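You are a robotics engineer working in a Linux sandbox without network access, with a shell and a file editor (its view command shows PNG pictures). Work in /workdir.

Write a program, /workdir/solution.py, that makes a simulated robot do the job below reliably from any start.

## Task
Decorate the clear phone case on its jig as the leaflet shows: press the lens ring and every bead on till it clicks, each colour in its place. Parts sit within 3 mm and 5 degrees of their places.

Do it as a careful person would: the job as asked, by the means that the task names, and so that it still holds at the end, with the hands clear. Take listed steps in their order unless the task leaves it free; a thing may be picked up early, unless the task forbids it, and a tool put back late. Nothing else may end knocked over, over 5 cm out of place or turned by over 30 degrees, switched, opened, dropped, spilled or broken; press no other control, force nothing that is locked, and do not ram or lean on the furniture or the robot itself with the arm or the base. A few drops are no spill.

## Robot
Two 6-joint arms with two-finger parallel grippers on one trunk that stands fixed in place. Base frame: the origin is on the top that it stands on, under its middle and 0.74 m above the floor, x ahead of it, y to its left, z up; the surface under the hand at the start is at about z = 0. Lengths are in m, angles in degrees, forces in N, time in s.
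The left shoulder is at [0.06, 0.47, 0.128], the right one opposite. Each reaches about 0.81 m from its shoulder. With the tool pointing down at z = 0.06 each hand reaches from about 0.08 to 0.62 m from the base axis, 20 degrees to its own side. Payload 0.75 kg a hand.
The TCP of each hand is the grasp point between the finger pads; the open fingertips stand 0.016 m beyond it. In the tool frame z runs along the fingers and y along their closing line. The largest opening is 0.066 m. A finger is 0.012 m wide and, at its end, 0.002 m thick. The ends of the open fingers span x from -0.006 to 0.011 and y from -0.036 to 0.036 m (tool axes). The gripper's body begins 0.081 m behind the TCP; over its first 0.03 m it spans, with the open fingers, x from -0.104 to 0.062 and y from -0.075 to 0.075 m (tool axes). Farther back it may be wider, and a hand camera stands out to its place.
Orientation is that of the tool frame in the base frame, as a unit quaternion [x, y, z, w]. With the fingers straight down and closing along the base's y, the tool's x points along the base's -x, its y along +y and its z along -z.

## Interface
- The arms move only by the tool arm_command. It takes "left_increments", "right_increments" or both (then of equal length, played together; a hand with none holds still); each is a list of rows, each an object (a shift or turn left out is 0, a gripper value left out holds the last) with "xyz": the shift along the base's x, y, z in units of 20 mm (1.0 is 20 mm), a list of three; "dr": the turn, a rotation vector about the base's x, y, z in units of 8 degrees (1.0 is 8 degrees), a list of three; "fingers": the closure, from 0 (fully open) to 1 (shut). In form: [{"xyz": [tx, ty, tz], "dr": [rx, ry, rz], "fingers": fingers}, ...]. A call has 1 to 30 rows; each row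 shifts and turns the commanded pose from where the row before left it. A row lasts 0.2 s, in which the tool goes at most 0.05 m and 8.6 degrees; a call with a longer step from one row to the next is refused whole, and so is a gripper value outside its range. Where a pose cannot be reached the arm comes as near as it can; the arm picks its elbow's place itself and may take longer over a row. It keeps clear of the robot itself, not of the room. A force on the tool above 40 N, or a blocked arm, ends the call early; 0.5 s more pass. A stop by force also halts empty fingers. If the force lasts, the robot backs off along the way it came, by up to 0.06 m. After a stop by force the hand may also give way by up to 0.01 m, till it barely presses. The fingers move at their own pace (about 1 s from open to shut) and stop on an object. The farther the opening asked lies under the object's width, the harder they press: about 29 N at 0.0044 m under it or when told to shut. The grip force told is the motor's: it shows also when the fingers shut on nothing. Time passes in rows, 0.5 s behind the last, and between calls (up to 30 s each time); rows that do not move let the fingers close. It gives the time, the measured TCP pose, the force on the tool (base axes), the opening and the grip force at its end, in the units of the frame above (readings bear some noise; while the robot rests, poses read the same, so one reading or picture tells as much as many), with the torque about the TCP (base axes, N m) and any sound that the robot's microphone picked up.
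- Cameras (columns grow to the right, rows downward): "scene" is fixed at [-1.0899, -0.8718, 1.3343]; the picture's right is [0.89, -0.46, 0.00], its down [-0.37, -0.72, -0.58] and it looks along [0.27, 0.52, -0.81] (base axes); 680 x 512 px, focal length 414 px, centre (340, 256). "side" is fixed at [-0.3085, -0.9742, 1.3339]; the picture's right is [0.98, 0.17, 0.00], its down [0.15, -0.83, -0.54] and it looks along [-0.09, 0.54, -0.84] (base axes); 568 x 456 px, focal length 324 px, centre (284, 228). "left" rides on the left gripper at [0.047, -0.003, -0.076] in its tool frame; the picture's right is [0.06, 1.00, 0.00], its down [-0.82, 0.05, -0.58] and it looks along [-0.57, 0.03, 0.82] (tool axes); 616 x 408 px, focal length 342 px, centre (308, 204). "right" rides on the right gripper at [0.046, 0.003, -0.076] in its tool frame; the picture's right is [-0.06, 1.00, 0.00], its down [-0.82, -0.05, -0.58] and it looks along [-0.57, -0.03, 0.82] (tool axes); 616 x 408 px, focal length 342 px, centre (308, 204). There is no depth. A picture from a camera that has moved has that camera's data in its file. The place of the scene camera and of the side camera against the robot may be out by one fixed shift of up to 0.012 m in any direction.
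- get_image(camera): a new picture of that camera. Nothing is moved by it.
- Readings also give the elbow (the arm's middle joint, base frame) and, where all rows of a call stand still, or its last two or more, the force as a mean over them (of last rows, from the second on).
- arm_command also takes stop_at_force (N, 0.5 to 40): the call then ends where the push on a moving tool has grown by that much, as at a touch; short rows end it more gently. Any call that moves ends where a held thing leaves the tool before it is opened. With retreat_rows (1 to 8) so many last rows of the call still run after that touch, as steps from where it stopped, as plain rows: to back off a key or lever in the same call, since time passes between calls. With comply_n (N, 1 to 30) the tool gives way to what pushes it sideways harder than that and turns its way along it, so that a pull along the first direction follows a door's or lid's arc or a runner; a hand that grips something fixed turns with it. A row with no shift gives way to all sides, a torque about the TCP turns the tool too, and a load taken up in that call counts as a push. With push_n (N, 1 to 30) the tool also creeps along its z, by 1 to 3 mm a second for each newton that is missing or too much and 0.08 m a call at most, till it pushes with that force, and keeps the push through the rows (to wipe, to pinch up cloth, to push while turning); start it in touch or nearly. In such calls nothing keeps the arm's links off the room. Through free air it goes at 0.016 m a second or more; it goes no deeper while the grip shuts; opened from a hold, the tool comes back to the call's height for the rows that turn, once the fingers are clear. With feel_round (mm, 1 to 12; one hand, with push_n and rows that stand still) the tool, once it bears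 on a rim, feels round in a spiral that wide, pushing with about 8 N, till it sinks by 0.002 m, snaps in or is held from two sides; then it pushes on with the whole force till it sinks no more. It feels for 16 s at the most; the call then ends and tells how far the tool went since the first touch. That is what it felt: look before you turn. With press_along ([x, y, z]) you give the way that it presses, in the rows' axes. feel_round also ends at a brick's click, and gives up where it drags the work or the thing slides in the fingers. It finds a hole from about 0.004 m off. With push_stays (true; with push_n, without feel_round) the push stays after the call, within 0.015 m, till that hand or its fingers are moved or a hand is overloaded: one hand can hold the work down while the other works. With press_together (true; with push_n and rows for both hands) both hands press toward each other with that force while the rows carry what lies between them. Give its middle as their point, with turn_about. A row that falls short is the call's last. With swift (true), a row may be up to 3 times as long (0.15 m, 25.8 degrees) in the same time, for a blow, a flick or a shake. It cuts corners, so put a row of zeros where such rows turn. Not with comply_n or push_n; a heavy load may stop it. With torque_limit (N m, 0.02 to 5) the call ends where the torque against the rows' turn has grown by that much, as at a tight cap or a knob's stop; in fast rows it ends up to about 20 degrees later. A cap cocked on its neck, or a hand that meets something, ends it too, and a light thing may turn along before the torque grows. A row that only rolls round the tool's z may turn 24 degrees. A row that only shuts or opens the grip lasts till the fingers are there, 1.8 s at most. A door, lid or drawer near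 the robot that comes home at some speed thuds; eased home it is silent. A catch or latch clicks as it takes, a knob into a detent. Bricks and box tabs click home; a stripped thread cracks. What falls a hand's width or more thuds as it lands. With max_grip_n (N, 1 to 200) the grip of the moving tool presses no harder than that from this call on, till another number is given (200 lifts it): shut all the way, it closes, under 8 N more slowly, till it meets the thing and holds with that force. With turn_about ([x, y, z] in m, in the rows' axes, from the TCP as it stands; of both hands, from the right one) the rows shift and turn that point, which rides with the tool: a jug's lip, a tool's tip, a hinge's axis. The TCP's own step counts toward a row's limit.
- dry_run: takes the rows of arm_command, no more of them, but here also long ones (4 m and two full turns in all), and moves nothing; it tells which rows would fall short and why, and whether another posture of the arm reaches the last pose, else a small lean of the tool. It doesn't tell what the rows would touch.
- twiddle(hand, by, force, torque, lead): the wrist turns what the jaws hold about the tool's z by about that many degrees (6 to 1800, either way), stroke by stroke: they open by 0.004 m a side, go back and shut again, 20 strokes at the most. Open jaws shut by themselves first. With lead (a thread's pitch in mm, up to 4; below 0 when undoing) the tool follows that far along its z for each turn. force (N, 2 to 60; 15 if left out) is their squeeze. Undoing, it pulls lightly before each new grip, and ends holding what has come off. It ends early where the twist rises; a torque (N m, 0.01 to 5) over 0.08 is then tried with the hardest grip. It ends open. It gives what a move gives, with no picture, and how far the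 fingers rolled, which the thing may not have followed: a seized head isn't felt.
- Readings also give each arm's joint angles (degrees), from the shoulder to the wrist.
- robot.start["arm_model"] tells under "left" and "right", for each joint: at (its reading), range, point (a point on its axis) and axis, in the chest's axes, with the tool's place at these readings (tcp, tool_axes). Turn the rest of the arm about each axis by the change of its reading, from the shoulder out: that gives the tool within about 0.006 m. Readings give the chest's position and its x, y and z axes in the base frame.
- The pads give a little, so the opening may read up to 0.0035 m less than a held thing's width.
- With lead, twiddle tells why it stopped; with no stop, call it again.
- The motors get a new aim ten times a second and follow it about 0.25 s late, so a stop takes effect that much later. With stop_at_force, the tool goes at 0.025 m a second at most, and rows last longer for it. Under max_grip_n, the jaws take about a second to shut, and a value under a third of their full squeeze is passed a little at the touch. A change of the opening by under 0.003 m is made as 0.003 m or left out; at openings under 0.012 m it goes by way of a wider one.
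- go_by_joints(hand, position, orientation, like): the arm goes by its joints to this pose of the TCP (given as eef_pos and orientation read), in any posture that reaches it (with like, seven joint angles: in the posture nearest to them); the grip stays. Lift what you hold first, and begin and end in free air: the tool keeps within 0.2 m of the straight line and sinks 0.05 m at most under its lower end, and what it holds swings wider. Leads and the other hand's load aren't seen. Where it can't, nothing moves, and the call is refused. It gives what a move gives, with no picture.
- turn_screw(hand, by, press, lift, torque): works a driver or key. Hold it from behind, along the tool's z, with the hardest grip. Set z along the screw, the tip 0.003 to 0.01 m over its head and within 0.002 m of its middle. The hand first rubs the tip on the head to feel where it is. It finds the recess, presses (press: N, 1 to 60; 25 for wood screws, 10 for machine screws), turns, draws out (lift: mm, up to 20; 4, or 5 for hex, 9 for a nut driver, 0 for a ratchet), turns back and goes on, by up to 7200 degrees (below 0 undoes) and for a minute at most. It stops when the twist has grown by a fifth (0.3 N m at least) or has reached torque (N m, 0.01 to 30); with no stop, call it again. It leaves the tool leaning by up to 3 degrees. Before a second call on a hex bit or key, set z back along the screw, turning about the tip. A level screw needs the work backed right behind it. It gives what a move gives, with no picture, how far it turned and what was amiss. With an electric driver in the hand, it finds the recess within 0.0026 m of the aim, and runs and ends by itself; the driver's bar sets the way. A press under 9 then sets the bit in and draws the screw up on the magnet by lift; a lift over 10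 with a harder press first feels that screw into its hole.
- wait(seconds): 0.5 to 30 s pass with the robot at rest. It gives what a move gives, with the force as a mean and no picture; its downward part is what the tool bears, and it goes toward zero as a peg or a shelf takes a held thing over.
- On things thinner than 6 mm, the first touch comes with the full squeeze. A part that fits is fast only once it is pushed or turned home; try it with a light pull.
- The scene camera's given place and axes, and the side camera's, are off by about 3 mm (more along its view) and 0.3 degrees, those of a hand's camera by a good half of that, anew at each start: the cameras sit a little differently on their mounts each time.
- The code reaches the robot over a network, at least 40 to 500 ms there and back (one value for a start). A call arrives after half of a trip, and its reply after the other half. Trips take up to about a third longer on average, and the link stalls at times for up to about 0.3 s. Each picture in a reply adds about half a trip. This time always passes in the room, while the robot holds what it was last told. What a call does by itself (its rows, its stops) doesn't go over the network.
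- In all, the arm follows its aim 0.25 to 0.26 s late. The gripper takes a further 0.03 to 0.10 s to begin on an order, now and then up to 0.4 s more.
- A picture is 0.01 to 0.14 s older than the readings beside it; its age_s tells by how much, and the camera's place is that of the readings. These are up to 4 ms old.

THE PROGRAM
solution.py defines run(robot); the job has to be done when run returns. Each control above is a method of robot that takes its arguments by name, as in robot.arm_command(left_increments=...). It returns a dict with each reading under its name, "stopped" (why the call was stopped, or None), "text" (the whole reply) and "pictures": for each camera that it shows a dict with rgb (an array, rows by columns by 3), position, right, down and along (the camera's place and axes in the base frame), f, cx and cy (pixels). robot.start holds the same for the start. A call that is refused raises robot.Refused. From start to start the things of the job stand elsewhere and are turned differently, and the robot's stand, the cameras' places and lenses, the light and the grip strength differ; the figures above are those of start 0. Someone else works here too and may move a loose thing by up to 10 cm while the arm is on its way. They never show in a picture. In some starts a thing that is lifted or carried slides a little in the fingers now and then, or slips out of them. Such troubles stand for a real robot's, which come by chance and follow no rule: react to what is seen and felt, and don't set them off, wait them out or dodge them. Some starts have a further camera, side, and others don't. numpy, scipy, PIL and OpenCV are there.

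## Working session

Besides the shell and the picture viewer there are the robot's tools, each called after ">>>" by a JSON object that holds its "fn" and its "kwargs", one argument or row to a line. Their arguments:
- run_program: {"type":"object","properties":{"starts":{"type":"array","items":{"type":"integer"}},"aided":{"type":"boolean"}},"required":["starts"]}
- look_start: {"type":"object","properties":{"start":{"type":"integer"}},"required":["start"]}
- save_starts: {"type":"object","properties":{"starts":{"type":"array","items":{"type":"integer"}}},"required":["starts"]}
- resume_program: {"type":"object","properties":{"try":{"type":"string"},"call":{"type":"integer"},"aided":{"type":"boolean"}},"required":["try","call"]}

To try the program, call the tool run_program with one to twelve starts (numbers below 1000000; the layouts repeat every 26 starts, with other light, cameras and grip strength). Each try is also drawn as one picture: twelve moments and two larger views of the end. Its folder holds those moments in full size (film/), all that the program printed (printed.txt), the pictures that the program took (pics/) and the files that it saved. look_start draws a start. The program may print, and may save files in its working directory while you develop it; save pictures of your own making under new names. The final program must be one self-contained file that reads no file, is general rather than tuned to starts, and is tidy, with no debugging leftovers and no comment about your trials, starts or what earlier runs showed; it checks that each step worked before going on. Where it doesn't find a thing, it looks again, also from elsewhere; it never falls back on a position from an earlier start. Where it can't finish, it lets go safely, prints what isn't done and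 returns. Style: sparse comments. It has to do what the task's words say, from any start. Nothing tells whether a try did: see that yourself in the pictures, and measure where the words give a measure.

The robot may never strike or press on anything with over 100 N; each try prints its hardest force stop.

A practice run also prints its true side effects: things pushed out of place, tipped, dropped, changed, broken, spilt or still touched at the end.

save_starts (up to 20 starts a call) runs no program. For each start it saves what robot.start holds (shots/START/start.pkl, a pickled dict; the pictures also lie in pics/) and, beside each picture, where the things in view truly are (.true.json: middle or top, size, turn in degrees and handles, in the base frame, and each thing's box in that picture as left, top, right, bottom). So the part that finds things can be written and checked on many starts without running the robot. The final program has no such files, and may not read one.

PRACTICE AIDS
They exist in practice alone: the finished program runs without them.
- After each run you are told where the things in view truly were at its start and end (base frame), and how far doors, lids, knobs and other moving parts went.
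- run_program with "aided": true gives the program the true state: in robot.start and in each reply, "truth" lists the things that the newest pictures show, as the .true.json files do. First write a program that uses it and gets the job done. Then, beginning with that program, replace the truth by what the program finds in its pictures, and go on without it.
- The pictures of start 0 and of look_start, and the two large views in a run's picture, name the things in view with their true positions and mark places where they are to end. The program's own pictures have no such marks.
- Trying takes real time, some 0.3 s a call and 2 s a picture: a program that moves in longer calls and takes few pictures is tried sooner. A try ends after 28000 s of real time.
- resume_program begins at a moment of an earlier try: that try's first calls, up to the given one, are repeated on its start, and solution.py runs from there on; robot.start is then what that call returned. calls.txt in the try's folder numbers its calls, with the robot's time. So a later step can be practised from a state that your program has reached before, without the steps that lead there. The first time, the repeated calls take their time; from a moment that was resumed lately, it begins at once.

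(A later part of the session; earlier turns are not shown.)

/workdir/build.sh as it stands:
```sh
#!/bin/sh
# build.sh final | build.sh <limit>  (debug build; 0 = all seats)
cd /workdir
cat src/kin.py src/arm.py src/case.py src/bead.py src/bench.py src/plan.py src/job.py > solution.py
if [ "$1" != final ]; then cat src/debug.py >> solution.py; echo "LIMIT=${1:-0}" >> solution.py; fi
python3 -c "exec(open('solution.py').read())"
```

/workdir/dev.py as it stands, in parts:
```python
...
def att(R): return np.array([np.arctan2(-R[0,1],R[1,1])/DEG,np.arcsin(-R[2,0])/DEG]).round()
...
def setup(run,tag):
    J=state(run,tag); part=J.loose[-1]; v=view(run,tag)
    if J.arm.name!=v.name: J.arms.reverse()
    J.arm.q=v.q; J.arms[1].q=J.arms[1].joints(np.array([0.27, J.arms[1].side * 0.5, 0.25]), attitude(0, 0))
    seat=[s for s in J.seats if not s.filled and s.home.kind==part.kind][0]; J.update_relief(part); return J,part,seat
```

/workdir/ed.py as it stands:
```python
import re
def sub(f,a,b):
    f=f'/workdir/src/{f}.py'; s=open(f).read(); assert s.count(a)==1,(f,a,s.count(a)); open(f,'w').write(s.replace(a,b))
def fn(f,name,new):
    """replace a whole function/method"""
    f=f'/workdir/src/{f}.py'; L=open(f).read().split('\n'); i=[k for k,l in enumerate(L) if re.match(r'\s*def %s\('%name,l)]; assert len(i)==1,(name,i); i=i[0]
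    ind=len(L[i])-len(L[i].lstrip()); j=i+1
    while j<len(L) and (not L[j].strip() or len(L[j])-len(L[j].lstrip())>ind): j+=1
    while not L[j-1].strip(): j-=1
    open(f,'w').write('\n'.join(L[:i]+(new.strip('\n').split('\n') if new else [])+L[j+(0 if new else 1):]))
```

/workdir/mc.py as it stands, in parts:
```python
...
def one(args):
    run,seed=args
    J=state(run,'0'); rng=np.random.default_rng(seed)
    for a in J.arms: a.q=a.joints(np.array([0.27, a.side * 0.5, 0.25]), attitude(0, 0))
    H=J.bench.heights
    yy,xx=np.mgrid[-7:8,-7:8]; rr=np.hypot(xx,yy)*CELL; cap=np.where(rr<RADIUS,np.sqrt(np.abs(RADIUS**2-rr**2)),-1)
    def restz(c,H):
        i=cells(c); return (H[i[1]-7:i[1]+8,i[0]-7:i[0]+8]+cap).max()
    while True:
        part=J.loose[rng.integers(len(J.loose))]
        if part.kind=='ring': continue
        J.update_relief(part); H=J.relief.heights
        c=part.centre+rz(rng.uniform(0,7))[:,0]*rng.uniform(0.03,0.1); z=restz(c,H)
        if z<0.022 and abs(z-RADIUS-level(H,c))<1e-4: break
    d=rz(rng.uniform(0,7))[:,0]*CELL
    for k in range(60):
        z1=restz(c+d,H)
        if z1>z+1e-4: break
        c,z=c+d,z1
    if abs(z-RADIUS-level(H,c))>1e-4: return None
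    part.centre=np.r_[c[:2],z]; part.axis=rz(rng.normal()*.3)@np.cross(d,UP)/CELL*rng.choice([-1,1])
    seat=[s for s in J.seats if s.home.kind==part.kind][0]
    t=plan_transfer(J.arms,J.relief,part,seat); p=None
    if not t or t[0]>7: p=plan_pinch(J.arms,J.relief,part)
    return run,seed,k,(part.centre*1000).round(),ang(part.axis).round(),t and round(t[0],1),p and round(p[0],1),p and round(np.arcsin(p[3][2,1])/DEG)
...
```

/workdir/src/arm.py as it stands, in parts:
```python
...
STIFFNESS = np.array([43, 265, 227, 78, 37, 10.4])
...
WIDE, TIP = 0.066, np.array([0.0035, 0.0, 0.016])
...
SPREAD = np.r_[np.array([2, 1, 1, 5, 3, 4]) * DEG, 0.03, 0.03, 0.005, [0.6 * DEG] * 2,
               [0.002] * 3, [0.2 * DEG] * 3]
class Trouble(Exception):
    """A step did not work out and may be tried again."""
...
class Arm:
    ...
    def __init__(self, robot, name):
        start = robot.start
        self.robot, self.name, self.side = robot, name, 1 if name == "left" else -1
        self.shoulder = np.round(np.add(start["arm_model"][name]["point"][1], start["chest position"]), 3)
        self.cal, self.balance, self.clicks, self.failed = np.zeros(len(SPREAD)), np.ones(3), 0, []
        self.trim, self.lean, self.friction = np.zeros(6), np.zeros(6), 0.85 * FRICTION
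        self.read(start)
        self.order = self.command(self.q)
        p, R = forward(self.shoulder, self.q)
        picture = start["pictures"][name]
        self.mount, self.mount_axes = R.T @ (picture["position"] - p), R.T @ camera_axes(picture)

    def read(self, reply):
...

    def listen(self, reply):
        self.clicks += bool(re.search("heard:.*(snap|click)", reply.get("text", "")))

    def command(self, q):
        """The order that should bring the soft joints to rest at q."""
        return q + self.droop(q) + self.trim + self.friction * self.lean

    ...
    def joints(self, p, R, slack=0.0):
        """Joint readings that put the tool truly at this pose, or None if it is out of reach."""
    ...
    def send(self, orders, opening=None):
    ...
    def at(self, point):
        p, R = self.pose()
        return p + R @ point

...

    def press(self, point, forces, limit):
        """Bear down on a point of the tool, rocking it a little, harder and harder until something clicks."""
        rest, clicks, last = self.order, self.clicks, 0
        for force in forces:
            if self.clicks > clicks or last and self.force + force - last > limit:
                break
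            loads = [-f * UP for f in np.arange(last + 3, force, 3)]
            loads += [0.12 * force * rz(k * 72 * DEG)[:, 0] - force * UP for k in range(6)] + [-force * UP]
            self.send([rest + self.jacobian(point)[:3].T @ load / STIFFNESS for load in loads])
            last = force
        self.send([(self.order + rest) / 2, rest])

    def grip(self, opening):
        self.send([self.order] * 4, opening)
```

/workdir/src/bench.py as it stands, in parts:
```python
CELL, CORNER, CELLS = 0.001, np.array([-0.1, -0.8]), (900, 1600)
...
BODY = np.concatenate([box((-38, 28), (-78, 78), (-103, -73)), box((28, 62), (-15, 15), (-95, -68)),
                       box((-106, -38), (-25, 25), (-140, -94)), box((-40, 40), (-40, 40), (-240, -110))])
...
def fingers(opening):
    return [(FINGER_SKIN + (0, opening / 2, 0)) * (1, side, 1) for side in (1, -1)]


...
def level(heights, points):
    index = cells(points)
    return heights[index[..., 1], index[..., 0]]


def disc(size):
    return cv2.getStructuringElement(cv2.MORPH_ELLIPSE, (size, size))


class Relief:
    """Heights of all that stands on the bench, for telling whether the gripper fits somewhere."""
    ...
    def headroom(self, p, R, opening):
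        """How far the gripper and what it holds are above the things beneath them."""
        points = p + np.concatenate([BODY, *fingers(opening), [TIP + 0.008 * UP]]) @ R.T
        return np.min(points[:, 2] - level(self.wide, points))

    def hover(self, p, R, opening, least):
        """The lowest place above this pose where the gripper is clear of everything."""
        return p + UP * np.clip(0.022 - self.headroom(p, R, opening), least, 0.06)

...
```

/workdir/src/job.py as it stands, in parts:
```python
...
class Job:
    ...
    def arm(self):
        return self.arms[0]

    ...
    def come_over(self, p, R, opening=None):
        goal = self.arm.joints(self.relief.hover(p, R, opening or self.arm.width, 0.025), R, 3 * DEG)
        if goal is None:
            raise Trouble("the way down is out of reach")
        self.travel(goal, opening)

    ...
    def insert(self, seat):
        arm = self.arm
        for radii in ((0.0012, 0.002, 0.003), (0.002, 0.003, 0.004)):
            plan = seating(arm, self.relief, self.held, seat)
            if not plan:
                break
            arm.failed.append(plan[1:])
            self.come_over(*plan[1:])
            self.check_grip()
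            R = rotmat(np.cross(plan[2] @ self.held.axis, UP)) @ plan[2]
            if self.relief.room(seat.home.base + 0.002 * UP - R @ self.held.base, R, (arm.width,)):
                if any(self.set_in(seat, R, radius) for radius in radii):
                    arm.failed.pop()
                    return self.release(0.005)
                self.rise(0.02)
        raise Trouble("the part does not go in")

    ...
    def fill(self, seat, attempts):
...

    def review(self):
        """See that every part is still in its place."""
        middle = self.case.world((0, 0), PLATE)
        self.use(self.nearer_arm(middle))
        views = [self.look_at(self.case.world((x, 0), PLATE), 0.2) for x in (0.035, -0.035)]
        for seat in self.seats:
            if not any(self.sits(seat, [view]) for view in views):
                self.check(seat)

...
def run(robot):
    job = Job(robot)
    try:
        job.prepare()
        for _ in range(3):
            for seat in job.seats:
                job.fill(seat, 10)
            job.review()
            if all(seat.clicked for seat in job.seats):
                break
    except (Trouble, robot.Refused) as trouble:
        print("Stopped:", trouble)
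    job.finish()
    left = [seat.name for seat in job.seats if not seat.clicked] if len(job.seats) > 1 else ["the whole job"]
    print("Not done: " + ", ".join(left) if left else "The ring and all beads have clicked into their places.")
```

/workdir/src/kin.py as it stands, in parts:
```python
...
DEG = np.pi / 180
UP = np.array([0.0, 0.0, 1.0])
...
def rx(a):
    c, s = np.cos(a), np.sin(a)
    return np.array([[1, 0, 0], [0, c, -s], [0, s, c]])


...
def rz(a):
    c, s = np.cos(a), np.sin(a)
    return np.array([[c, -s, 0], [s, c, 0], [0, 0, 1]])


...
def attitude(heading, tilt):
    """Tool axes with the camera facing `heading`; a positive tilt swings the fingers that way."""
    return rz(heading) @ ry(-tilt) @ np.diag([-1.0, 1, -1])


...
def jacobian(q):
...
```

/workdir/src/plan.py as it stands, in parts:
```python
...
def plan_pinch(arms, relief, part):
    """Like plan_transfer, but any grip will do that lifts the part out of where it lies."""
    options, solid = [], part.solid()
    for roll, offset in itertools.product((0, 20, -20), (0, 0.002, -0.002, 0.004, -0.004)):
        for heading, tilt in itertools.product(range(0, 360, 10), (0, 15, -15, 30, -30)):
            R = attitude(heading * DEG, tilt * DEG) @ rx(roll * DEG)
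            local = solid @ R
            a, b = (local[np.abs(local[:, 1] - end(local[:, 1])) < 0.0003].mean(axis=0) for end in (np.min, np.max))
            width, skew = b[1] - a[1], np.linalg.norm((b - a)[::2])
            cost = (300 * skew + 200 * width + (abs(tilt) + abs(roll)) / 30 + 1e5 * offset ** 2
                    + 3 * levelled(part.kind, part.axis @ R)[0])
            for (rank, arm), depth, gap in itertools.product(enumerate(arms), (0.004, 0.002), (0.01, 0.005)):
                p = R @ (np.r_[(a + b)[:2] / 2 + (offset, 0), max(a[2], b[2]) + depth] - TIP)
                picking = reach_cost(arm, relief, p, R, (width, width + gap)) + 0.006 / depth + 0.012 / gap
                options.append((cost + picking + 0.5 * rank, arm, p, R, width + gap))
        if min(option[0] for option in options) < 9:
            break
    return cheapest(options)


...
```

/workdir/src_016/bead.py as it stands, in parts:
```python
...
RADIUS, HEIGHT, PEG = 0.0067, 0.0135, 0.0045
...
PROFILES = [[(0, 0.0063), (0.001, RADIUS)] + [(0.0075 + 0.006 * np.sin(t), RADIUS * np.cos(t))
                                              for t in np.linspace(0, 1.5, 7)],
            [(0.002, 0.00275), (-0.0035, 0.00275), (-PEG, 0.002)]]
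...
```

View /workdir/my/a.png

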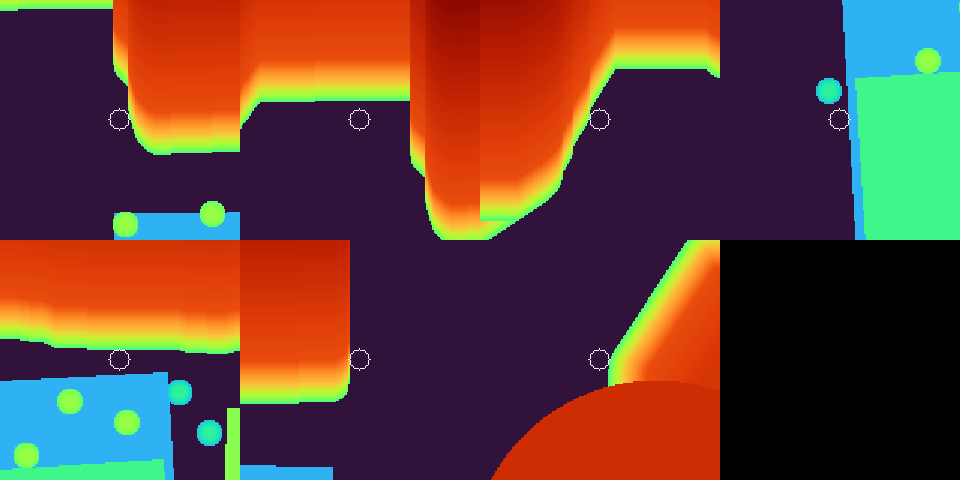

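```bash
cd /workdir && cat > e.py <<'E'
from ed import *
sub('plan','''itertools.product((0, 20, -20), (0, 0.002, -0.002, 0.004, -0.004)):
        for heading, tilt in itertools.product(range(0, 360, 10), (0, 15, -15, 30, -30)):''','''itertools.product((0, 18, -18, 35, -35), (0, 0.002, -0.002, 0.004, -0.004)):
        for heading, tilt in itertools.product(range(0, 360, 10), (0, 15, -15, 30, -30, 45, -45)):''')
E
python3 e.py; cat > z5.py <<'E'
from mc import *
for r in mp.Pool().map(one,[('022_start3',8),('022_start3',40),('022_start12',10),('022_start5',19),('022_start5',43),('022_start6',28),('022_start6',48)]): print(r)
J,part,seat=setup('022_start5',97); t=time.time(); p=plan_pinch(J.arms,J.relief,part); print(p[0],att(p[3]),np.arcsin(p[3][2,1])/DEG,p[4],time.time()-t)
E
time python3 z5.py
```

```text
('022_start3', 8, 39, array([492., 233.,   7.]), array([90.,  7.]), None, None, None)
('022_start3', 40, 59, array([553., 271.,   7.]), array([90., 93.]), None, None, None)
('022_start12', 10, 55, array([503., 314.,   7.]), array([ 90., -34.]), None, None, None)
('022_start5', 19, 10, array([369., 272.,   7.]), array([90., 34.]), None, None, None)
('022_start5', 43, 13, array([472., 151.,   7.]), array([  90., -148.]), None, None, None)
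('022_start6', 28, 40, array([ 498., -340.,    7.]), array([ 90., -72.]), None, None, None)
('022_start6', 48, 47, array([ 199., -432.,    7.]), array([90., 11.]), None, None, None)Traceback (most recent call last):
  File "/workdir/z5.py", line 3, in <module>
    J,part,seat=setup('022_start5',97); t=time.time(); p=plan_pinch(J.arms,J.relief,part); print(p[0],att(p[3]),np.arcsin(p[3][2,1])/DEG,p[4],time.time()-t)
                                                                                                 ~^^^
TypeError: 'NoneType' object is not subscriptable

real	0m31.702s
user	0m51.811s
sys	0m0.471s
```

```bash
cd /workdir && cat > z3.py <<'E'
exec(open('dev.py').read())
J,part,seat=setup('022_start5',97)
print(part.centre*1000,part.axis,J.arm.name,RADIUS,HEIGHT,PEG,PROFILES)
solid=part.solid(); arm=J.arm; rl=J.relief
for heading,tilt,roll,offset in [(h,t,r,o) for h in (90,270) for t in (0,) for r in (18,-18,35,-35) for o in (0.002,-0.002)]:
    R = attitude(heading * DEG, tilt * DEG)@rx(roll*DEG)
    if R[0,2]<0: continue
    local = solid @ R
    a, b = (local[np.abs(local[:, 1] - end(local[:, 1])) < 0.0003].mean(axis=0) for end in (min, max))
    width, skew = b[1] - a[1], np.linalg.norm((b - a)[::2])
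    p = R @ (np.r_[(a + b)[:2] / 2+(offset,0) , max(a[2], b[2]) + .002] - TIP)
    body = p + BODY @ R.T
    L=np.concatenate([f for o in (width,width+.005) for f in fingers(o)]); pts = p + L @ R.T
    d=pts[:,2]-level(rl.grown[CELL],pts); i=d.argmin()
    print(heading,roll,offset,arm.joints(p,R) is not None,'body %.0f'%(1000*np.min(body[:, 2] - level(rl.wide, body))),'fing %.1f'%(d[i]*1000),(pts[i]-part.centre*(1,1,0))*1000,'head %.0f'%(1000*rl.headroom(p,R,width+.005)),'w %.1f skew %.1f'%(width*1000,skew*1000))
E
python3 z3.py
```

```text
[448.33 111.84   6.7 ] [-1.   -0.05 -0.  ] left 0.0067 0.0135 0.0045 [[(0, 0.0063), (0.001, 0.0067), (np.float64(0.0075), np.float64(0.0067)), (np.float64(0.008984423755527137), np.float64(0.00649171322546132)), (np.float64(0.010376553231625217), np.float64(0.005879803164665498)), (np.float64(0.011589832560140005), np.float64(0.0049023154214546)), (np.float64(0.012548825908847379), np.float64(0.0036200254493165365)), (np.float64(0.013193907716133518), np.float64(0.0021126598280483003)), (np.float64(0.013484969919624328), np.float64(0.00047393925117360946))], [(0.002, 0.00275), (-0.0035, 0.00275), (-0.0045, 0.002)]]
90 18 0.002 True body 39 fing -5.0 [-11.53   4.75   3.05] head -12 w 17.8 skew 2.5
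90 18 -0.002 True body 39 fing -8.3 [-8.87  7.13 -0.29] head -12 w 17.8 skew 2.5
90 35 0.002 False body 10 fing -10.8 [-8.3   4.8  -2.75] head -13 w 17.0 skew 4.8
90 35 -0.002 False body 10 fing -13.2 [-4.78  7.17 -5.17] head -13 w 17.0 skew 4.8
270 -18 0.002 True body 34 fing -8.3 [-8.87  5.13 -0.29] head -12 w 17.8 skew 2.5
270 -18 -0.002 True body 33 fing -3.3 [-12.86   4.06   4.72] head -12 w 17.8 skew 2.5
270 -35 0.002 True body 0 fing -13.2 [-4.78  5.17 -5.17] head -13 w 17.0 skew 4.8
270 -35 -0.002 True body -1 fing -7.1 [-13.59   4.73   0.87] head -13 w 17.0 skew 4.8
```

```bash
cd /workdir && cat > e.py <<'E'
from ed import *
sub('plan','(0, 18, -18, 35, -35)','(0, 10, -10, 22, -22)')
E
python3 e.py; sed -i 's/    if not t or t\[0\]>7: p=plan_pinch(J.arms,J.relief,part)/    if not t or t[0]>7: p=plan_pinch(J.arms,J.relief,part)\n    if not t and not p: k=-1; p=plan_pinch(J.arms,Relief(cv2.erode(J.relief.heights,disc(5))),part)/' mc.py; time python3 z5.py
```

```text
('022_start3', 8, -1, array([492., 233.,   7.]), array([90.,  7.]), None, np.float64(10.7), 0)
('022_start3', 40, -1, array([553., 271.,   7.]), array([90., 93.]), None, None, None)
('022_start12', 10, -1, array([503., 314.,   7.]), array([ 90., -34.]), None, None, None)
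('022_start5', 19, 10, array([369., 272.,   7.]), array([90., 34.]), None, np.float64(15.1), 15)
('022_start5', 43, -1, array([472., 151.,   7.]), array([  90., -148.]), None, np.float64(8.9), 0)
('022_start6', 28, -1, array([ 498., -340.,    7.]), array([ 90., -72.]), None, None, None)
('022_start6', 48, -1, array([ 199., -432.,    7.]), array([90., 11.]), None, None, None)
11.483468550894711 [-80.  -0.] 10.0 0.02790749563262656 5.8456480503082275
real	0m45.548s
user	1m22.926s
sys	0m0.479s
```

```bash
cd /workdir && cat > e.py <<'E'
from ed import *
sub('arm','''        self.cal, self.balance, self.clicks, self.failed = np.zeros(len(SPREAD)), np.ones(3), 0, []
''','''        self.cal, self.balance = np.zeros(len(SPREAD)), np.ones(3)
        self.clicks, self.pops, self.failed = 0, [], []
''')
fn('arm','listen','''    def listen(self, reply):
        heard = " ".join(re.findall("heard:.*", reply.get("text", "")))
        self.clicks += "snap" in heard or "click" in heard
        if "pop" in heard:
            self.pops.append(self.at(TIP))
''')
fn('arm','press','''    def press(self, point, forces, limit):
        """Bear down on a point of the tool, rocking it a little, harder and harder until something clicks."""
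        rest, clicks, last = self.order, self.clicks, 0
        for force in forces:
            if self.clicks > clicks or last and self.force + force - last > limit:
                break
            loads = [-f * UP for f in np.arange(last + 3, force, 3)]
            loads += [0.12 * force * rz(k * 72 * DEG)[:, 0] - force * UP for k in range(6)] + [-force * UP]
            self.send([rest + self.jacobian(point)[:3].T @ load / STIFFNESS for load in loads])
            last = force
        # Easing off slowly keeps the arm from springing back and pulling the part out.
        self.send(list(np.linspace(self.order, rest, 2 + last // 3)[1:]))
''')
sub('job','''        goal = self.arm.joints(self.relief.hover(p, R, opening or self.arm.width, 0.025), R, 3 * DEG)
''','''        above = np.max([self.relief.hover(p, R, width, 0.025) for width in (self.arm.width, opening) if width], axis=0)
        goal = self.arm.joints(above, R, 3 * DEG)
''')
sub('job','''        if not plan:
            raise Trouble("the fingers cannot get at the part")
        with plan[1]''','''        # In a tight corner the fingers may brush what is beside the part.
        plan = plan or plan_pinch(self.arms, Relief(cv2.erode(self.relief.heights, disc(5))), part)
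        if not plan:
            raise Trouble("the fingers cannot get at the part")
        with plan[1]''')
sub('job','''    def review(self):''','''    def mend(self, place):
        """Where a part was heard to pop out again, press on the nearest ones until one clicks."""
        seats = [seat for seat in self.seats if seat.clicked]
        seats.sort(key=lambda seat: np.linalg.norm(seat.home.centre - place))
        for seat in seats[:4]:
            seat.clicked, seat.tried = False, True
            self.fill(seat, 2)
            if seat.clicked or not seat.filled:
                return
            seat.clicked = True
        for seat in seats[:1]:
            seat.clicked = False

    def review(self):''')
sub('job','''                job.fill(seat, 10)
''','''                job.fill(seat, 10)
                for arm in job.arms:
                    while arm.pops:
                        job.mend(arm.pops.pop())
''')
E
python3 e.py; sed -n '/^def ring_spots/,$p' src/bead.py | head -90; head -30 src/bead.py
```

```text
def ring_spots(view):
    """Places with ring-sized edges all round them, as (strength, point)."""
    low = np.maximum(cells(view.eye) - 190, 0)
    window = np.s_[low[1]:low[1] + 380, low[0]:low[0] + 380]
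    flat = np.log(cv2.GaussianBlur(overhead(view, view.rgb, 0.016)[window], (0, 0), 0.6) + 20)
    seen = cv2.erode(overhead(view, unhidden(view), 0.016)[window], disc(7))
    gx, gy = cv2.Sobel(flat, -1, 1, 0), cv2.Sobel(flat, -1, 0, 1)
    grain = np.sum((gx + 1j * gy) ** 2, axis=2) / (np.sum(gx ** 2 + gy ** 2, axis=2) + 0.3) * seen
    z = np.arange(-19, 20) + 1j * np.arange(-19, 20)[:, None]
    band, sectors = (np.abs(z) > 10.5) & (np.abs(z) < 19), []
    for turn in np.exp(1j * np.arange(6) * np.pi / 3):
        part = band & (np.abs(np.angle(z / turn)) < np.pi / 6)
        kernel = part * np.exp(2j * np.angle(z)) / part.sum()
        sectors.append(cv2.filter2D(grain.real.copy(), -1, kernel.real) + cv2.filter2D(grain.imag.copy(), -1, kernel.imag))
    score, spots = np.sort(sectors, axis=0)[:3].mean(axis=0), []
    for _ in range(3):
        _, strength, _, peak = cv2.minMaxLoc(score)
        spots.append((strength, np.r_[CORNER + CELL * (low + peak), 0.016]))
        cv2.circle(score, peak, 20, 0, -1)
    return spots


def fit_ring(views, centre):
    axes = [UP] + [rz(yaw * DEG) @ ry(24 * DEG) @ UP for yaw in range(0, 360, 45)]
    fits = [track_part(views, "ring", centre - dz * UP, axis, 0.004) for axis in axes for dz in (0.001, 0.008)]
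    return track_part(views, "ring", *max(fits, key=lambda fit: fit[2])[:2], 0.0015)


# Per colour: hue and its leeway in degrees, least saturation, and a mix of channels that sets it off from the bench.
COLOURS = {"red": (1, 14, 0.55, (1, -1.5, 0)), "yellow": (51, 10, 0.52, (0.3, 0.7, -1.4)),
           "green": (156, 18, 0.66, (-1.5, 1, 0)), "blue": (214, 18, 0.62, (-1.5, 0, 1)),
           "purple": (275, 22, 0.38, (0, -1.3, 1))}
RADIUS, HEIGHT, PEG = 0.0067, 0.0135, 0.0045
RING, RING_HEIGHT = (0.0123, 0.01715), 0.009
# Outlines of a bead's head and peg as (height over the head's underside, radius).
PROFILES = [[(0, 0.0063), (0.001, RADIUS)] + [(0.0075 + 0.006 * np.sin(t), RADIUS * np.cos(t))
                                              for t in np.linspace(0, 1.5, 7)],
            [(0.002, 0.00275), (-0.0035, 0.00275), (-PEG, 0.002)]]


def frame(axis):
    """Right-handed axes whose z is this axis."""
    x = unit(np.cross(axis, UP if abs(axis[2]) < 0.9 else (0, 1, 0)))
    return np.c_[x, np.cross(axis, x), axis]


def lathe(profile, base, axis, n=24):
    t = np.arange(n) * 2 * np.pi / n
    spokes = np.c_[np.cos(t), np.sin(t)] @ frame(axis)[:, :2].T
    return np.concatenate([base + h * axis + r * spokes for h, r in profile])


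def sample(image, pixels):
    pixels = np.asarray(pixels, np.float32)
    values = cv2.remap(image, pixels.reshape(1, -1, 2), None, cv2.INTER_LINEAR, borderMode=cv2.BORDER_REPLICATE)
    return values.reshape(pixels.shape[:-1] + image.shape[2:]).astype(float)
```

```bash
cd /workdir && ./build.sh 0
```

```text
(no output)
```

>>> {"fn": "run_program", "kwargs": {
  "starts": [8,9,10,11,13,14,15,16],
  "aided": true
}}

```text
start 8: the program ran to its end; ended at 2280 s after 1212 calls; force stops 25, the hardest at 46 N; side effects: none; picture: runs/023_start8/film.png
truly, at the start (base frame, m): lens ring middle [0.435, -0.213, 0.009], turned -63.0 degrees; purple bead middle [0.21, -0.312, 0.007], turned -178.0 degrees; yellow bead middle [0.227, -0.25, 0.015], turned 73.0 degrees; green bead middle [0.304, -0.374, 0.007], turned -27.0 degrees; green bead middle [0.296, -0.149, 0.007], turned -164.0 degrees; yellow bead middle [0.261, 0.104, 0.019], turned -42.0 degrees; blue bead middle [0.376, -0.203, 0.015], turned 15.0 degrees; green bead middle [0.387, 0.128, 0.015], turned -180.0 degrees; red bead middle [0.405, 0.095, 0.015], turned -88.0 degrees; green bead middle [0.445, 0.186, 0.007], turned -148.0 degrees; yellow bead middle [0.349, -0.162, 0.007], turned -106.0 degrees; yellow bead middle [0.372, 0.194, 0.007], turned 14.0 degrees; red bead middle [0.336, 0.016, 0.007], turned -122.0 degrees; green bead middle [0.407, 0.065, 0.015], turned -108.0 degrees; right bead board middle [0.324, -0.25, 0.007], turned -89.0 degrees; bead phone case middle [0.328, -0.07, 0.029], turned -90.0 degrees
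truly, at the end (base frame, m): lens ring middle [0.386, -0.049, 0.045], turned 111.0 degrees; purple bead middle [0.386, -0.094, 0.05], turned 154.0 degrees; yellow bead middle [0.358, -0.045, 0.05], turned 62.0 degrees; green bead middle [0.36, -0.095, 0.05], turned 47.0 degrees; red bead middle [0.347, -0.07, 0.05], turned 92.0 degrees; green bead middle [0.313, -0.096, 0.05], turned -134.0 degrees; yellow bead middle [0.289, -0.097, 0.05], turned 100.0 degrees; blue bead middle [0.324, -0.071, 0.05], turned 47.0 degrees; yellow bead middle [0.311, -0.046, 0.05], turned 47.0 degrees; green bead middle [0.335, -0.045, 0.05], turned 42.0 degrees; red bead middle [0.301, -0.071, 0.05], turned 89.0 degrees; green bead middle [0.266, -0.097, 0.05], turned -68.0 degrees; yellow bead middle [0.336, -0.095, 0.05], turned 47.0 degrees; yellow bead middle [0.277, -0.072, 0.05], turned 92.0 degrees; red bead middle [0.264, -0.047, 0.05], turned 22.0 degrees; green bead middle [0.288, -0.047, 0.05], turned 79.0 degrees
red bead 4 from the lens end: the fingers do not get down to the part
Not done: the lens ring, purple bead 1 from the lens end, green bead 9 from the lens end, red bead 10 from the lens end, yellow bead 12 from the lens end, green bead 15 from the lens end

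start 9: the program ran to its end; ended at 1373 s after 688 calls; force stops 0; side effects: none; picture: runs/023_start9/film.png
truly, at the start (base frame, m): lens ring middle [0.408, -0.107, 0.013], turned -88.0 degrees; yellow bead middle [0.42, -0.059, 0.015], turned 105.0 degrees; green bead middle [0.423, -0.179, 0.015], turned 65.0 degrees; blue bead middle [0.367, -0.011, 0.007], turned -120.0 degrees; green bead middle [0.425, 0.294, 0.015], turned -99.0 degrees; red bead middle [0.381, 0.322, 0.015], turned 50.0 degrees; yellow bead middle [0.32, -0.003, 0.007], turned 68.0 degrees; yellow bead middle [0.39, 0.24, 0.015], turned 131.0 degrees; red bead middle [0.403, 0.184, 0.015], turned 101.0 degrees; green bead middle [0.35, 0.207, 0.019], turned -90.0 degrees; right bead board middle [0.336, -0.109, 0.007], turned -88.0 degrees; bead phone case middle [0.328, 0.08, 0.029], turned -90.0 degrees; case jig middle [0.328, 0.08, 0.015], turned -90.0 degrees; bead case leaflet middle [0.57, 0.072, 0.133], turned -88.0 degrees; left bead board middle [0.328, 0.255, 0.007], turned -90.0 degrees
truly, at the end (base frame, m): lens ring middle [0.386, 0.1, 0.036], turned -14.0 degrees; purple bead middle [0.384, 0.055, 0.041], turned -150.0 degrees; yellow bead middle [0.276, 0.08, 0.041], turned 90.0 degrees; green bead middle [0.264, 0.055, 0.041], turned 90.0 degrees; red bead middle [0.346, 0.08, 0.041], turned 135.0 degrees; green bead middle [0.358, 0.055, 0.041], turned -18.0 degrees; yellow bead middle [0.335, 0.055, 0.041], turned 135.0 degrees; blue bead middle [0.323, 0.08, 0.041], turned 134.0 degrees; yellow bead middle [0.311, 0.105, 0.041], turned -45.0 degrees; green bead middle [0.288, 0.105, 0.041], turned 90.0 degrees; red bead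 middle [0.299, 0.08, 0.041], turned 134.0 degrees; green bead middle [0.335, 0.105, 0.041], turned 135.0 degrees; yellow bead middle [0.358, 0.105, 0.041], turned -2.0 degrees; yellow bead middle [0.288, 0.055, 0.041], turned 135.0 degrees; red bead middle [0.264, 0.105, 0.041], turned 135.0 degrees; green bead middle [0.311, 0.055, 0.041], turned -150.0 degrees
truly, parts that move: brown carton left bottom flap turns from 90 (shut) to 0 (open) degrees: 0 at the start, 0 to 0 on the way, 0 at the end; brown carton back bottom flap turns from 90 (shut) to 0 (open) degrees: 0 at the start, 0 to 0 on the way, 0 at the end
yellow bead 12 from the lens end: the part has moved
The ring and all beads have clicked into their places.

start 10: the program ran to its end; ended at 1240 s after 641 calls; force stops 0; side effects: none; picture: runs/023_start10/film.png
truly, at the start (base frame, m): lens ring middle [0.436, -0.252, 0.01], turned -142.0 degrees; purple bead middle [0.378, -0.216, 0.015], turned 34.0 degrees; green bead middle [0.389, -0.32, 0.015], turned 151.0 degrees; green bead middle [0.389, -0.256, 0.015], turned -101.0 degrees; yellow bead middle [0.287, 0.005, 0.007], turned -132.0 degrees; blue bead middle [0.435, -0.162, 0.007], turned -177.0 degrees; green bead middle [0.41, 0.094, 0.015], turned -18.0 degrees; red bead middle [0.414, 0.14, 0.015], turned 87.0 degrees; green bead middle [0.394, 0.179, 0.015], turned 99.0 degrees; yellow bead middle [0.26, -0.153, 0.009], turned -150.0 degrees; yellow bead middle [0.328, 0.021, 0.007], turned -43.0 degrees; red bead middle [0.305, 0.153, 0.019], turned -90.0 degrees; green bead middle [0.308, 0.213, 0.007], turned -179.0 degrees; right bead board middle [0.328, -0.245, 0.007], turned -90.0 degrees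; left bead board middle [0.328, 0.105, 0.007], turned -90.0 degrees; bead phone case middle [0.328, -0.07, 0.029], turned -90.0 degrees
truly, at the end (base frame, m): lens ring middle [0.385, -0.05, 0.036], turned -114.0 degrees; purple bead middle [0.384, -0.095, 0.041], turned 45.0 degrees; yellow bead middle [0.358, -0.045, 0.041], turned 59.0 degrees; green bead middle [0.358, -0.095, 0.041], turned -168.0 degrees; red bead middle [0.346, -0.07, 0.041], turned 89.0 degrees; green bead middle [0.311, -0.095, 0.041], turned 64.0 degrees; yellow bead middle [0.287, -0.095, 0.041], turned -67.0 degrees; blue bead middle [0.323, -0.07, 0.041], turned 32.0 degrees; yellow bead middle [0.334, -0.095, 0.041], turned 74.0 degrees; green bead middle [0.264, -0.095, 0.041], turned 45.0 degrees; red bead middle [0.264, -0.045, 0.041], turned 130.0 degrees; green bead middle [0.287, -0.045, 0.041], turned 104.0 degrees; yellow bead middle [0.311, -0.045, 0.041], turned 23.0 degrees; yellow bead middle [0.276, -0.07, 0.041], turned 91.0 degrees; red bead middle [0.299, -0.07, 0.041], turned -107.0 degrees; green bead middle [0.334, -0.045, 0.041], turned 88.0 degrees
The ring and all beads have clicked into their places.

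start 11: the program ran to its end; ended at 1422 s after 720 calls; force stops 0; side effects: none; picture: runs/023_start11/film.png
truly, at the start (base frame, m): lens ring middle [0.4, -0.145, 0.013], turned -90.0 degrees; yellow bead middle [0.416, -0.079, 0.015], turned 140.0 degrees; green bead middle [0.38, -0.197, 0.015], turned -132.0 degrees; green bead middle [0.384, 0.164, 0.015], turned -62.0 degrees; red bead middle [0.344, 0.116, 0.009], turned 2.0 degrees; green bead middle [0.456, 0.24, 0.007], turned -161.0 degrees; yellow bead middle [0.377, -0.06, 0.007], turned -65.0 degrees; yellow bead middle [0.417, 0.146, 0.015], turned 108.0 degrees; red bead middle [0.305, 0.253, 0.019], turned -90.0 degrees; green bead middle [0.387, 0.29, 0.007], turned 66.0 degrees; right bead board middle [0.328, -0.145, 0.007], turned -90.0 degrees; bead phone case middle [0.328, 0.03, 0.029], turned -90.0 degrees; left bead board middle [0.328, 0.205, 0.007], turned -90.0 degrees; case jig middle [0.328, 0.03, 0.015], turned -90.0 degrees; bead case leaflet middle [0.573, 0.057, 0.133], turned -87.0 degrees
truly, at the end (base frame, m): lens ring middle [0.386, 0.05, 0.036], turned 123.0 degrees; purple bead middle [0.384, 0.006, 0.041], turned 76.0 degrees; yellow bead middle [0.311, 0.056, 0.041], turned 90.0 degrees; green bead middle [0.358, 0.006, 0.041], turned 75.0 degrees; red bead middle [0.346, 0.031, 0.041], turned 120.0 degrees; green bead middle [0.311, 0.006, 0.041], turned -179.0 degrees; yellow bead middle [0.288, 0.006, 0.041], turned -24.0 degrees; blue bead middle [0.323, 0.031, 0.041], turned -102.0 degrees; yellow bead middle [0.335, 0.006, 0.041], turned -8.0 degrees; green bead middle [0.288, 0.056, 0.041], turned 119.0 degrees; red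 bead middle [0.299, 0.031, 0.041], turned 94.0 degrees; green bead middle [0.264, 0.006, 0.041], turned -85.0 degrees; yellow bead middle [0.358, 0.056, 0.041], turned 151.0 degrees; yellow bead middle [0.276, 0.031, 0.041], turned 59.0 degrees; red bead middle [0.264, 0.056, 0.041], turned -90.0 degrees; green bead middle [0.335, 0.056, 0.041], turned 134.0 degrees
The ring and all beads have clicked into their places.

start 13: the program ran to its end; ended at 1334 s after 670 calls; force stops 0; side effects: none; picture: runs/023_start13/film.png
truly, at the start (base frame, m): lens ring middle [0.426, -0.171, 0.013], turned -38.0 degrees; purple bead middle [0.23, -0.163, 0.015], turned -135.0 degrees; yellow bead middle [0.382, -0.125, 0.015], turned -84.0 degrees; green bead middle [0.38, -0.307, 0.007], turned 39.0 degrees; green bead middle [0.438, -0.234, 0.007], turned -41.0 degrees; blue bead middle [0.27, -0.089, 0.007], turned 115.0 degrees; green bead middle [0.382, 0.163, 0.015], turned -41.0 degrees; red bead middle [0.403, 0.115, 0.015], turned -163.0 degrees; green bead middle [0.436, 0.161, 0.007], turned -179.0 degrees; yellow bead middle [0.221, -0.11, 0.007], turned -32.0 degrees; yellow bead middle [0.413, 0.195, 0.015], turned 64.0 degrees; green bead middle [0.438, 0.118, 0.007], turned -18.0 degrees; bead phone case middle [0.328, -0.02, 0.029], turned -90.0 degrees; right bead board middle [0.328, -0.195, 0.007], turned -90.0 degrees; left bead board middle [0.328, 0.155, 0.007], turned -90.0 degrees; case jig middle [0.328, -0.02, 0.015], turned -90.0 degrees
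truly, at the end (base frame, m): lens ring middle [0.386, 0.0, 0.036], turned 84.0 degrees; purple bead middle [0.384, -0.045, 0.041], turned 61.0 degrees; yellow bead middle [0.311, 0.005, 0.041], turned 68.0 degrees; green bead middle [0.358, -0.045, 0.041], turned -179.0 degrees; red bead middle [0.347, -0.02, 0.041], turned 47.0 degrees; green bead middle [0.311, -0.045, 0.041], turned 48.0 degrees; yellow bead middle [0.288, -0.045, 0.041], turned 106.0 degrees; blue bead middle [0.323, -0.02, 0.041], turned -83.0 degrees; yellow bead middle [0.335, -0.045, 0.041], turned -89.0 degrees; green bead middle [0.335, 0.005, 0.041], turned 101.0 degrees; red bead middle [0.3, -0.02, 0.041], turned 60.0 degrees; green bead middle [0.288, 0.005, 0.041], turned 120.0 degrees; yellow bead middle [0.358, 0.005, 0.041], turned 113.0 degrees; yellow bead middle [0.276, -0.02, 0.041], turned 106.0 degrees; red bead middle [0.264, 0.005, 0.041], turned 84.0 degrees; green bead middle [0.264, -0.045, 0.041], turned 105.0 degrees
The ring and all beads have clicked into their places.

start 14: the program ran to its end; ended at 1322 s after 726 calls; force stops 0; side effects: none; picture: runs/023_start14/film.png
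truly, at the start (base frame, m): lens ring middle [0.437, -0.121, 0.009], turned -12.0 degrees; purple bead middle [0.379, -0.125, 0.015], turned 109.0 degrees; yellow bead middle [0.385, -0.169, 0.015], turned 170.0 degrees; green bead middle [0.365, -0.285, 0.007], turned 122.0 degrees; green bead middle [0.417, -0.203, 0.015], turned 94.0 degrees; green bead middle [0.318, 0.071, 0.007], turned -98.0 degrees; red bead middle [0.402, 0.121, 0.015], turned 154.0 degrees; green bead middle [0.309, 0.238, 0.007], turned 103.0 degrees; yellow bead middle [0.305, -0.147, 0.019], turned -90.0 degrees; yellow bead middle [0.392, 0.185, 0.015], turned 107.0 degrees; red bead middle [0.404, 0.227, 0.015], turned 70.0 degrees; left bead board middle [0.328, 0.155, 0.007], turned -90.0 degrees; bead phone case middle [0.328, -0.02, 0.029], turned -90.0 degrees; case jig middle [0.328, -0.02, 0.015], turned -90.0 degrees; right bead board middle [0.328, -0.195, 0.007], turned -90.0 degrees; bead case leaflet middle [0.59, -0.055, 0.133], turned -93.0 degrees
truly, at the end (base frame, m): lens ring middle [0.386, 0.0, 0.036], turned -13.0 degrees; yellow bead middle [0.311, 0.005, 0.041], turned 119.0 degrees; green bead middle [0.358, -0.045, 0.041], turned 60.0 degrees; red bead middle [0.347, -0.02, 0.041], turned -113.0 degrees; green bead middle [0.311, -0.045, 0.041], turned 60.0 degrees; yellow bead middle [0.276, -0.02, 0.041], turned 104.0 degrees; blue bead middle [0.323, -0.02, 0.041], turned -104.0 degrees; yellow bead middle [0.335, -0.045, 0.041], turned 88.0 degrees; green bead middle [0.264, -0.045, 0.041], turned 103.0 degrees; red bead middle [0.3, -0.02, 0.041], turned 103.0 degrees; green bead middle [0.288, 0.005, 0.041], turned 118.0 degrees; yellow bead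 middle [0.358, 0.005, 0.041], turned -147.0 degrees; yellow bead middle [0.288, -0.045, 0.041], turned 106.0 degrees; red bead middle [0.264, 0.005, 0.041], turned 116.0 degrees; green bead middle [0.335, 0.005, 0.041], turned 155.0 degrees; denim shorts middle [0.297, 0.564, 0.033], its own corners (two of the hem, then the upper outer ends) [[0.287, 0.518, 0.001], [0.417, 0.527, 0.001], [0.415, 0.632, 0.006], [0.267, 0.657, 0.002]], the middle of its top edge [0.373, 0.584, 0.001], 18% lying open
The ring and all beads have clicked into their places.

start 15: the program ran to its end; ended at 2675 s after 1251 calls; force stops 19, the hardest at 45 N; side effects: none; picture: runs/023_start15/film.png
truly, at the start (base frame, m): lens ring middle [0.425, -0.258, 0.013], turned 139.0 degrees; green bead middle [0.339, -0.378, 0.007], turned -157.0 degrees; green bead middle [0.297, 0.014, 0.007], turned -103.0 degrees; red bead middle [0.403, 0.075, 0.015], turned 81.0 degrees; yellow bead middle [0.365, -0.161, 0.007], turned 86.0 degrees; yellow bead middle [0.349, 0.018, 0.007], turned 104.0 degrees; red bead middle [0.419, 0.036, 0.015], turned 109.0 degrees; green bead middle [0.387, 0.116, 0.015], turned 58.0 degrees; right bead board middle [0.328, -0.245, 0.007], turned -90.0 degrees; bead phone case middle [0.328, -0.07, 0.029], turned -90.0 degrees; left bead board middle [0.328, 0.105, 0.007], turned -90.0 degrees; case jig middle [0.328, -0.07, 0.015], turned -90.0 degrees; bead case leaflet middle [0.577, -0.099, 0.133], turned -94.0 degrees; lens board middle [0.098, 0.085, -0.136], turned -90.0 degrees
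truly, at the end (base frame, m): lens ring middle [0.385, -0.05, 0.036], turned -40.0 degrees; yellow bead middle [0.334, -0.095, 0.041], turned 178.0 degrees; green bead middle [0.334, -0.045, 0.041], turned 61.0 degrees; red bead middle [0.346, -0.07, 0.041], turned 45.0 degrees; yellow bead middle [0.287, -0.094, 0.041], turned 77.0 degrees; blue bead middle [0.322, -0.07, 0.041], turned 45.0 degrees; yellow bead middle [0.275, -0.069, 0.041], turned 88.0 degrees; green bead middle [0.311, -0.095, 0.041], turned -14.0 degrees; red bead middle [0.264, -0.044, 0.041], turned 102.0 degrees; green bead middle [0.287, -0.044, 0.041], turned 103.0 degrees; yellow bead middle [0.311, -0.045, 0.041], turned 59.0 degrees; yellow bead middle [0.358, -0.045, 0.041], turned -121.0 degrees; red bead middle [0.299, -0.069, 0.041], turned 89.0 degrees; green bead middle [0.264, -0.094, 0.041], turned 72.0 degrees; denim shorts middle [0.297, 0.514, 0.033], its own corners (two of the hem, then the upper outer ends) [[0.287, 0.468, 0.001], [0.417, 0.477, 0.001], [0.415, 0.582, 0.006], [0.267, 0.607, 0.002]], the middle of its top edge [0.373, 0.534, 0.001], 18% lying open; yellow backdrop cloth middle [0.332, -0.707, 0.027], its own corners [[0.269, -0.603, 0.001], [0.334, -0.664, 0.001], [0.393, -0.761, 0.029], [0.372, -0.654, 0.017]], 18% lying open
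Not done: red bead 14 from the lens end

start 16: the program ran to its end; ended at 1109 s after 567 calls; force stops 0; side effects: none; picture: runs/023_start16/film.png
truly, at the start (base frame, m): lens ring middle [0.436, -0.231, 0.01], turned 41.0 degrees; purple bead middle [0.382, -0.243, 0.015], turned 126.0 degrees; yellow bead middle [0.3, -0.163, 0.007], turned 89.0 degrees; green bead middle [0.29, -0.346, 0.007], turned 173.0 degrees; yellow bead middle [0.291, 0.013, 0.007], turned 65.0 degrees; blue bead middle [0.384, -0.205, 0.015], turned -29.0 degrees; green bead middle [0.391, 0.14, 0.015], turned 14.0 degrees; red bead middle [0.349, 0.058, 0.019], turned -89.0 degrees; green bead middle [0.348, 0.02, 0.007], turned 175.0 degrees; yellow bead middle [0.417, -0.178, 0.015], turned 9.0 degrees; yellow bead middle [0.415, 0.065, 0.015], turned -108.0 degrees; red bead middle [0.423, 0.109, 0.015], turned -73.0 degrees; green bead middle [0.386, 0.206, 0.007], turned 168.0 degrees; bead phone case middle [0.328, -0.07, 0.029], turned -90.0 degrees; left bead board middle [0.328, 0.105, 0.007], turned -90.0 degrees; case jig middle [0.328, -0.07, 0.015], turned -90.0 degrees
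truly, at the end (base frame, m): lens ring middle [0.385, -0.05, 0.036], turned 174.0 degrees; yellow bead middle [0.358, -0.045, 0.041], turned 96.0 degrees; green bead middle [0.358, -0.095, 0.041], turned 44.0 degrees; red bead middle [0.346, -0.07, 0.041], turned 89.0 degrees; green bead middle [0.311, -0.094, 0.041], turned -91.0 degrees; yellow bead middle [0.287, -0.094, 0.041], turned 74.0 degrees; blue bead middle [0.323, -0.069, 0.041], turned -24.0 degrees; yellow bead middle [0.334, -0.094, 0.041], turned 77.0 degrees; green bead middle [0.287, -0.044, 0.041], turned 19.0 degrees; red bead middle [0.299, -0.069, 0.041], turned -128.0 degrees; green bead middle [0.264, -0.094, 0.041], turned 4.0 degrees; yellow bead middle [0.311, -0.044, 0.041], turned 58.0 degrees; yellow bead middle [0.276, -0.069, 0.041], turned 88.0 degrees; red bead middle [0.264, -0.044, 0.041], turned 105.0 degrees; green bead middle [0.334, -0.044, 0.041], turned 73.0 degrees; denim shorts middle [0.297, 0.514, 0.033], its own corners (two of the hem, then the upper outer ends) [[0.287, 0.468, 0.001], [0.417, 0.477, 0.001], [0.415, 0.582, 0.006], [0.267, 0.607, 0.002]], the middle of its top edge [0.373, 0.534, 0.001], 18% lying open
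truly, parts that move: brown carton back bottom flap turns from 90 (shut) to 0 (open) degrees: 0 at the start, 0 to 0 on the way, 0 at the end; brown carton left bottom flap turns from 90 (shut) to 0 (open) degrees: 0 at the start, 0 to 0 on the way, 0 at the end
purple bead 1 from the lens end: the part is not where it was seen
The ring and all beads have clicked into their places.
```

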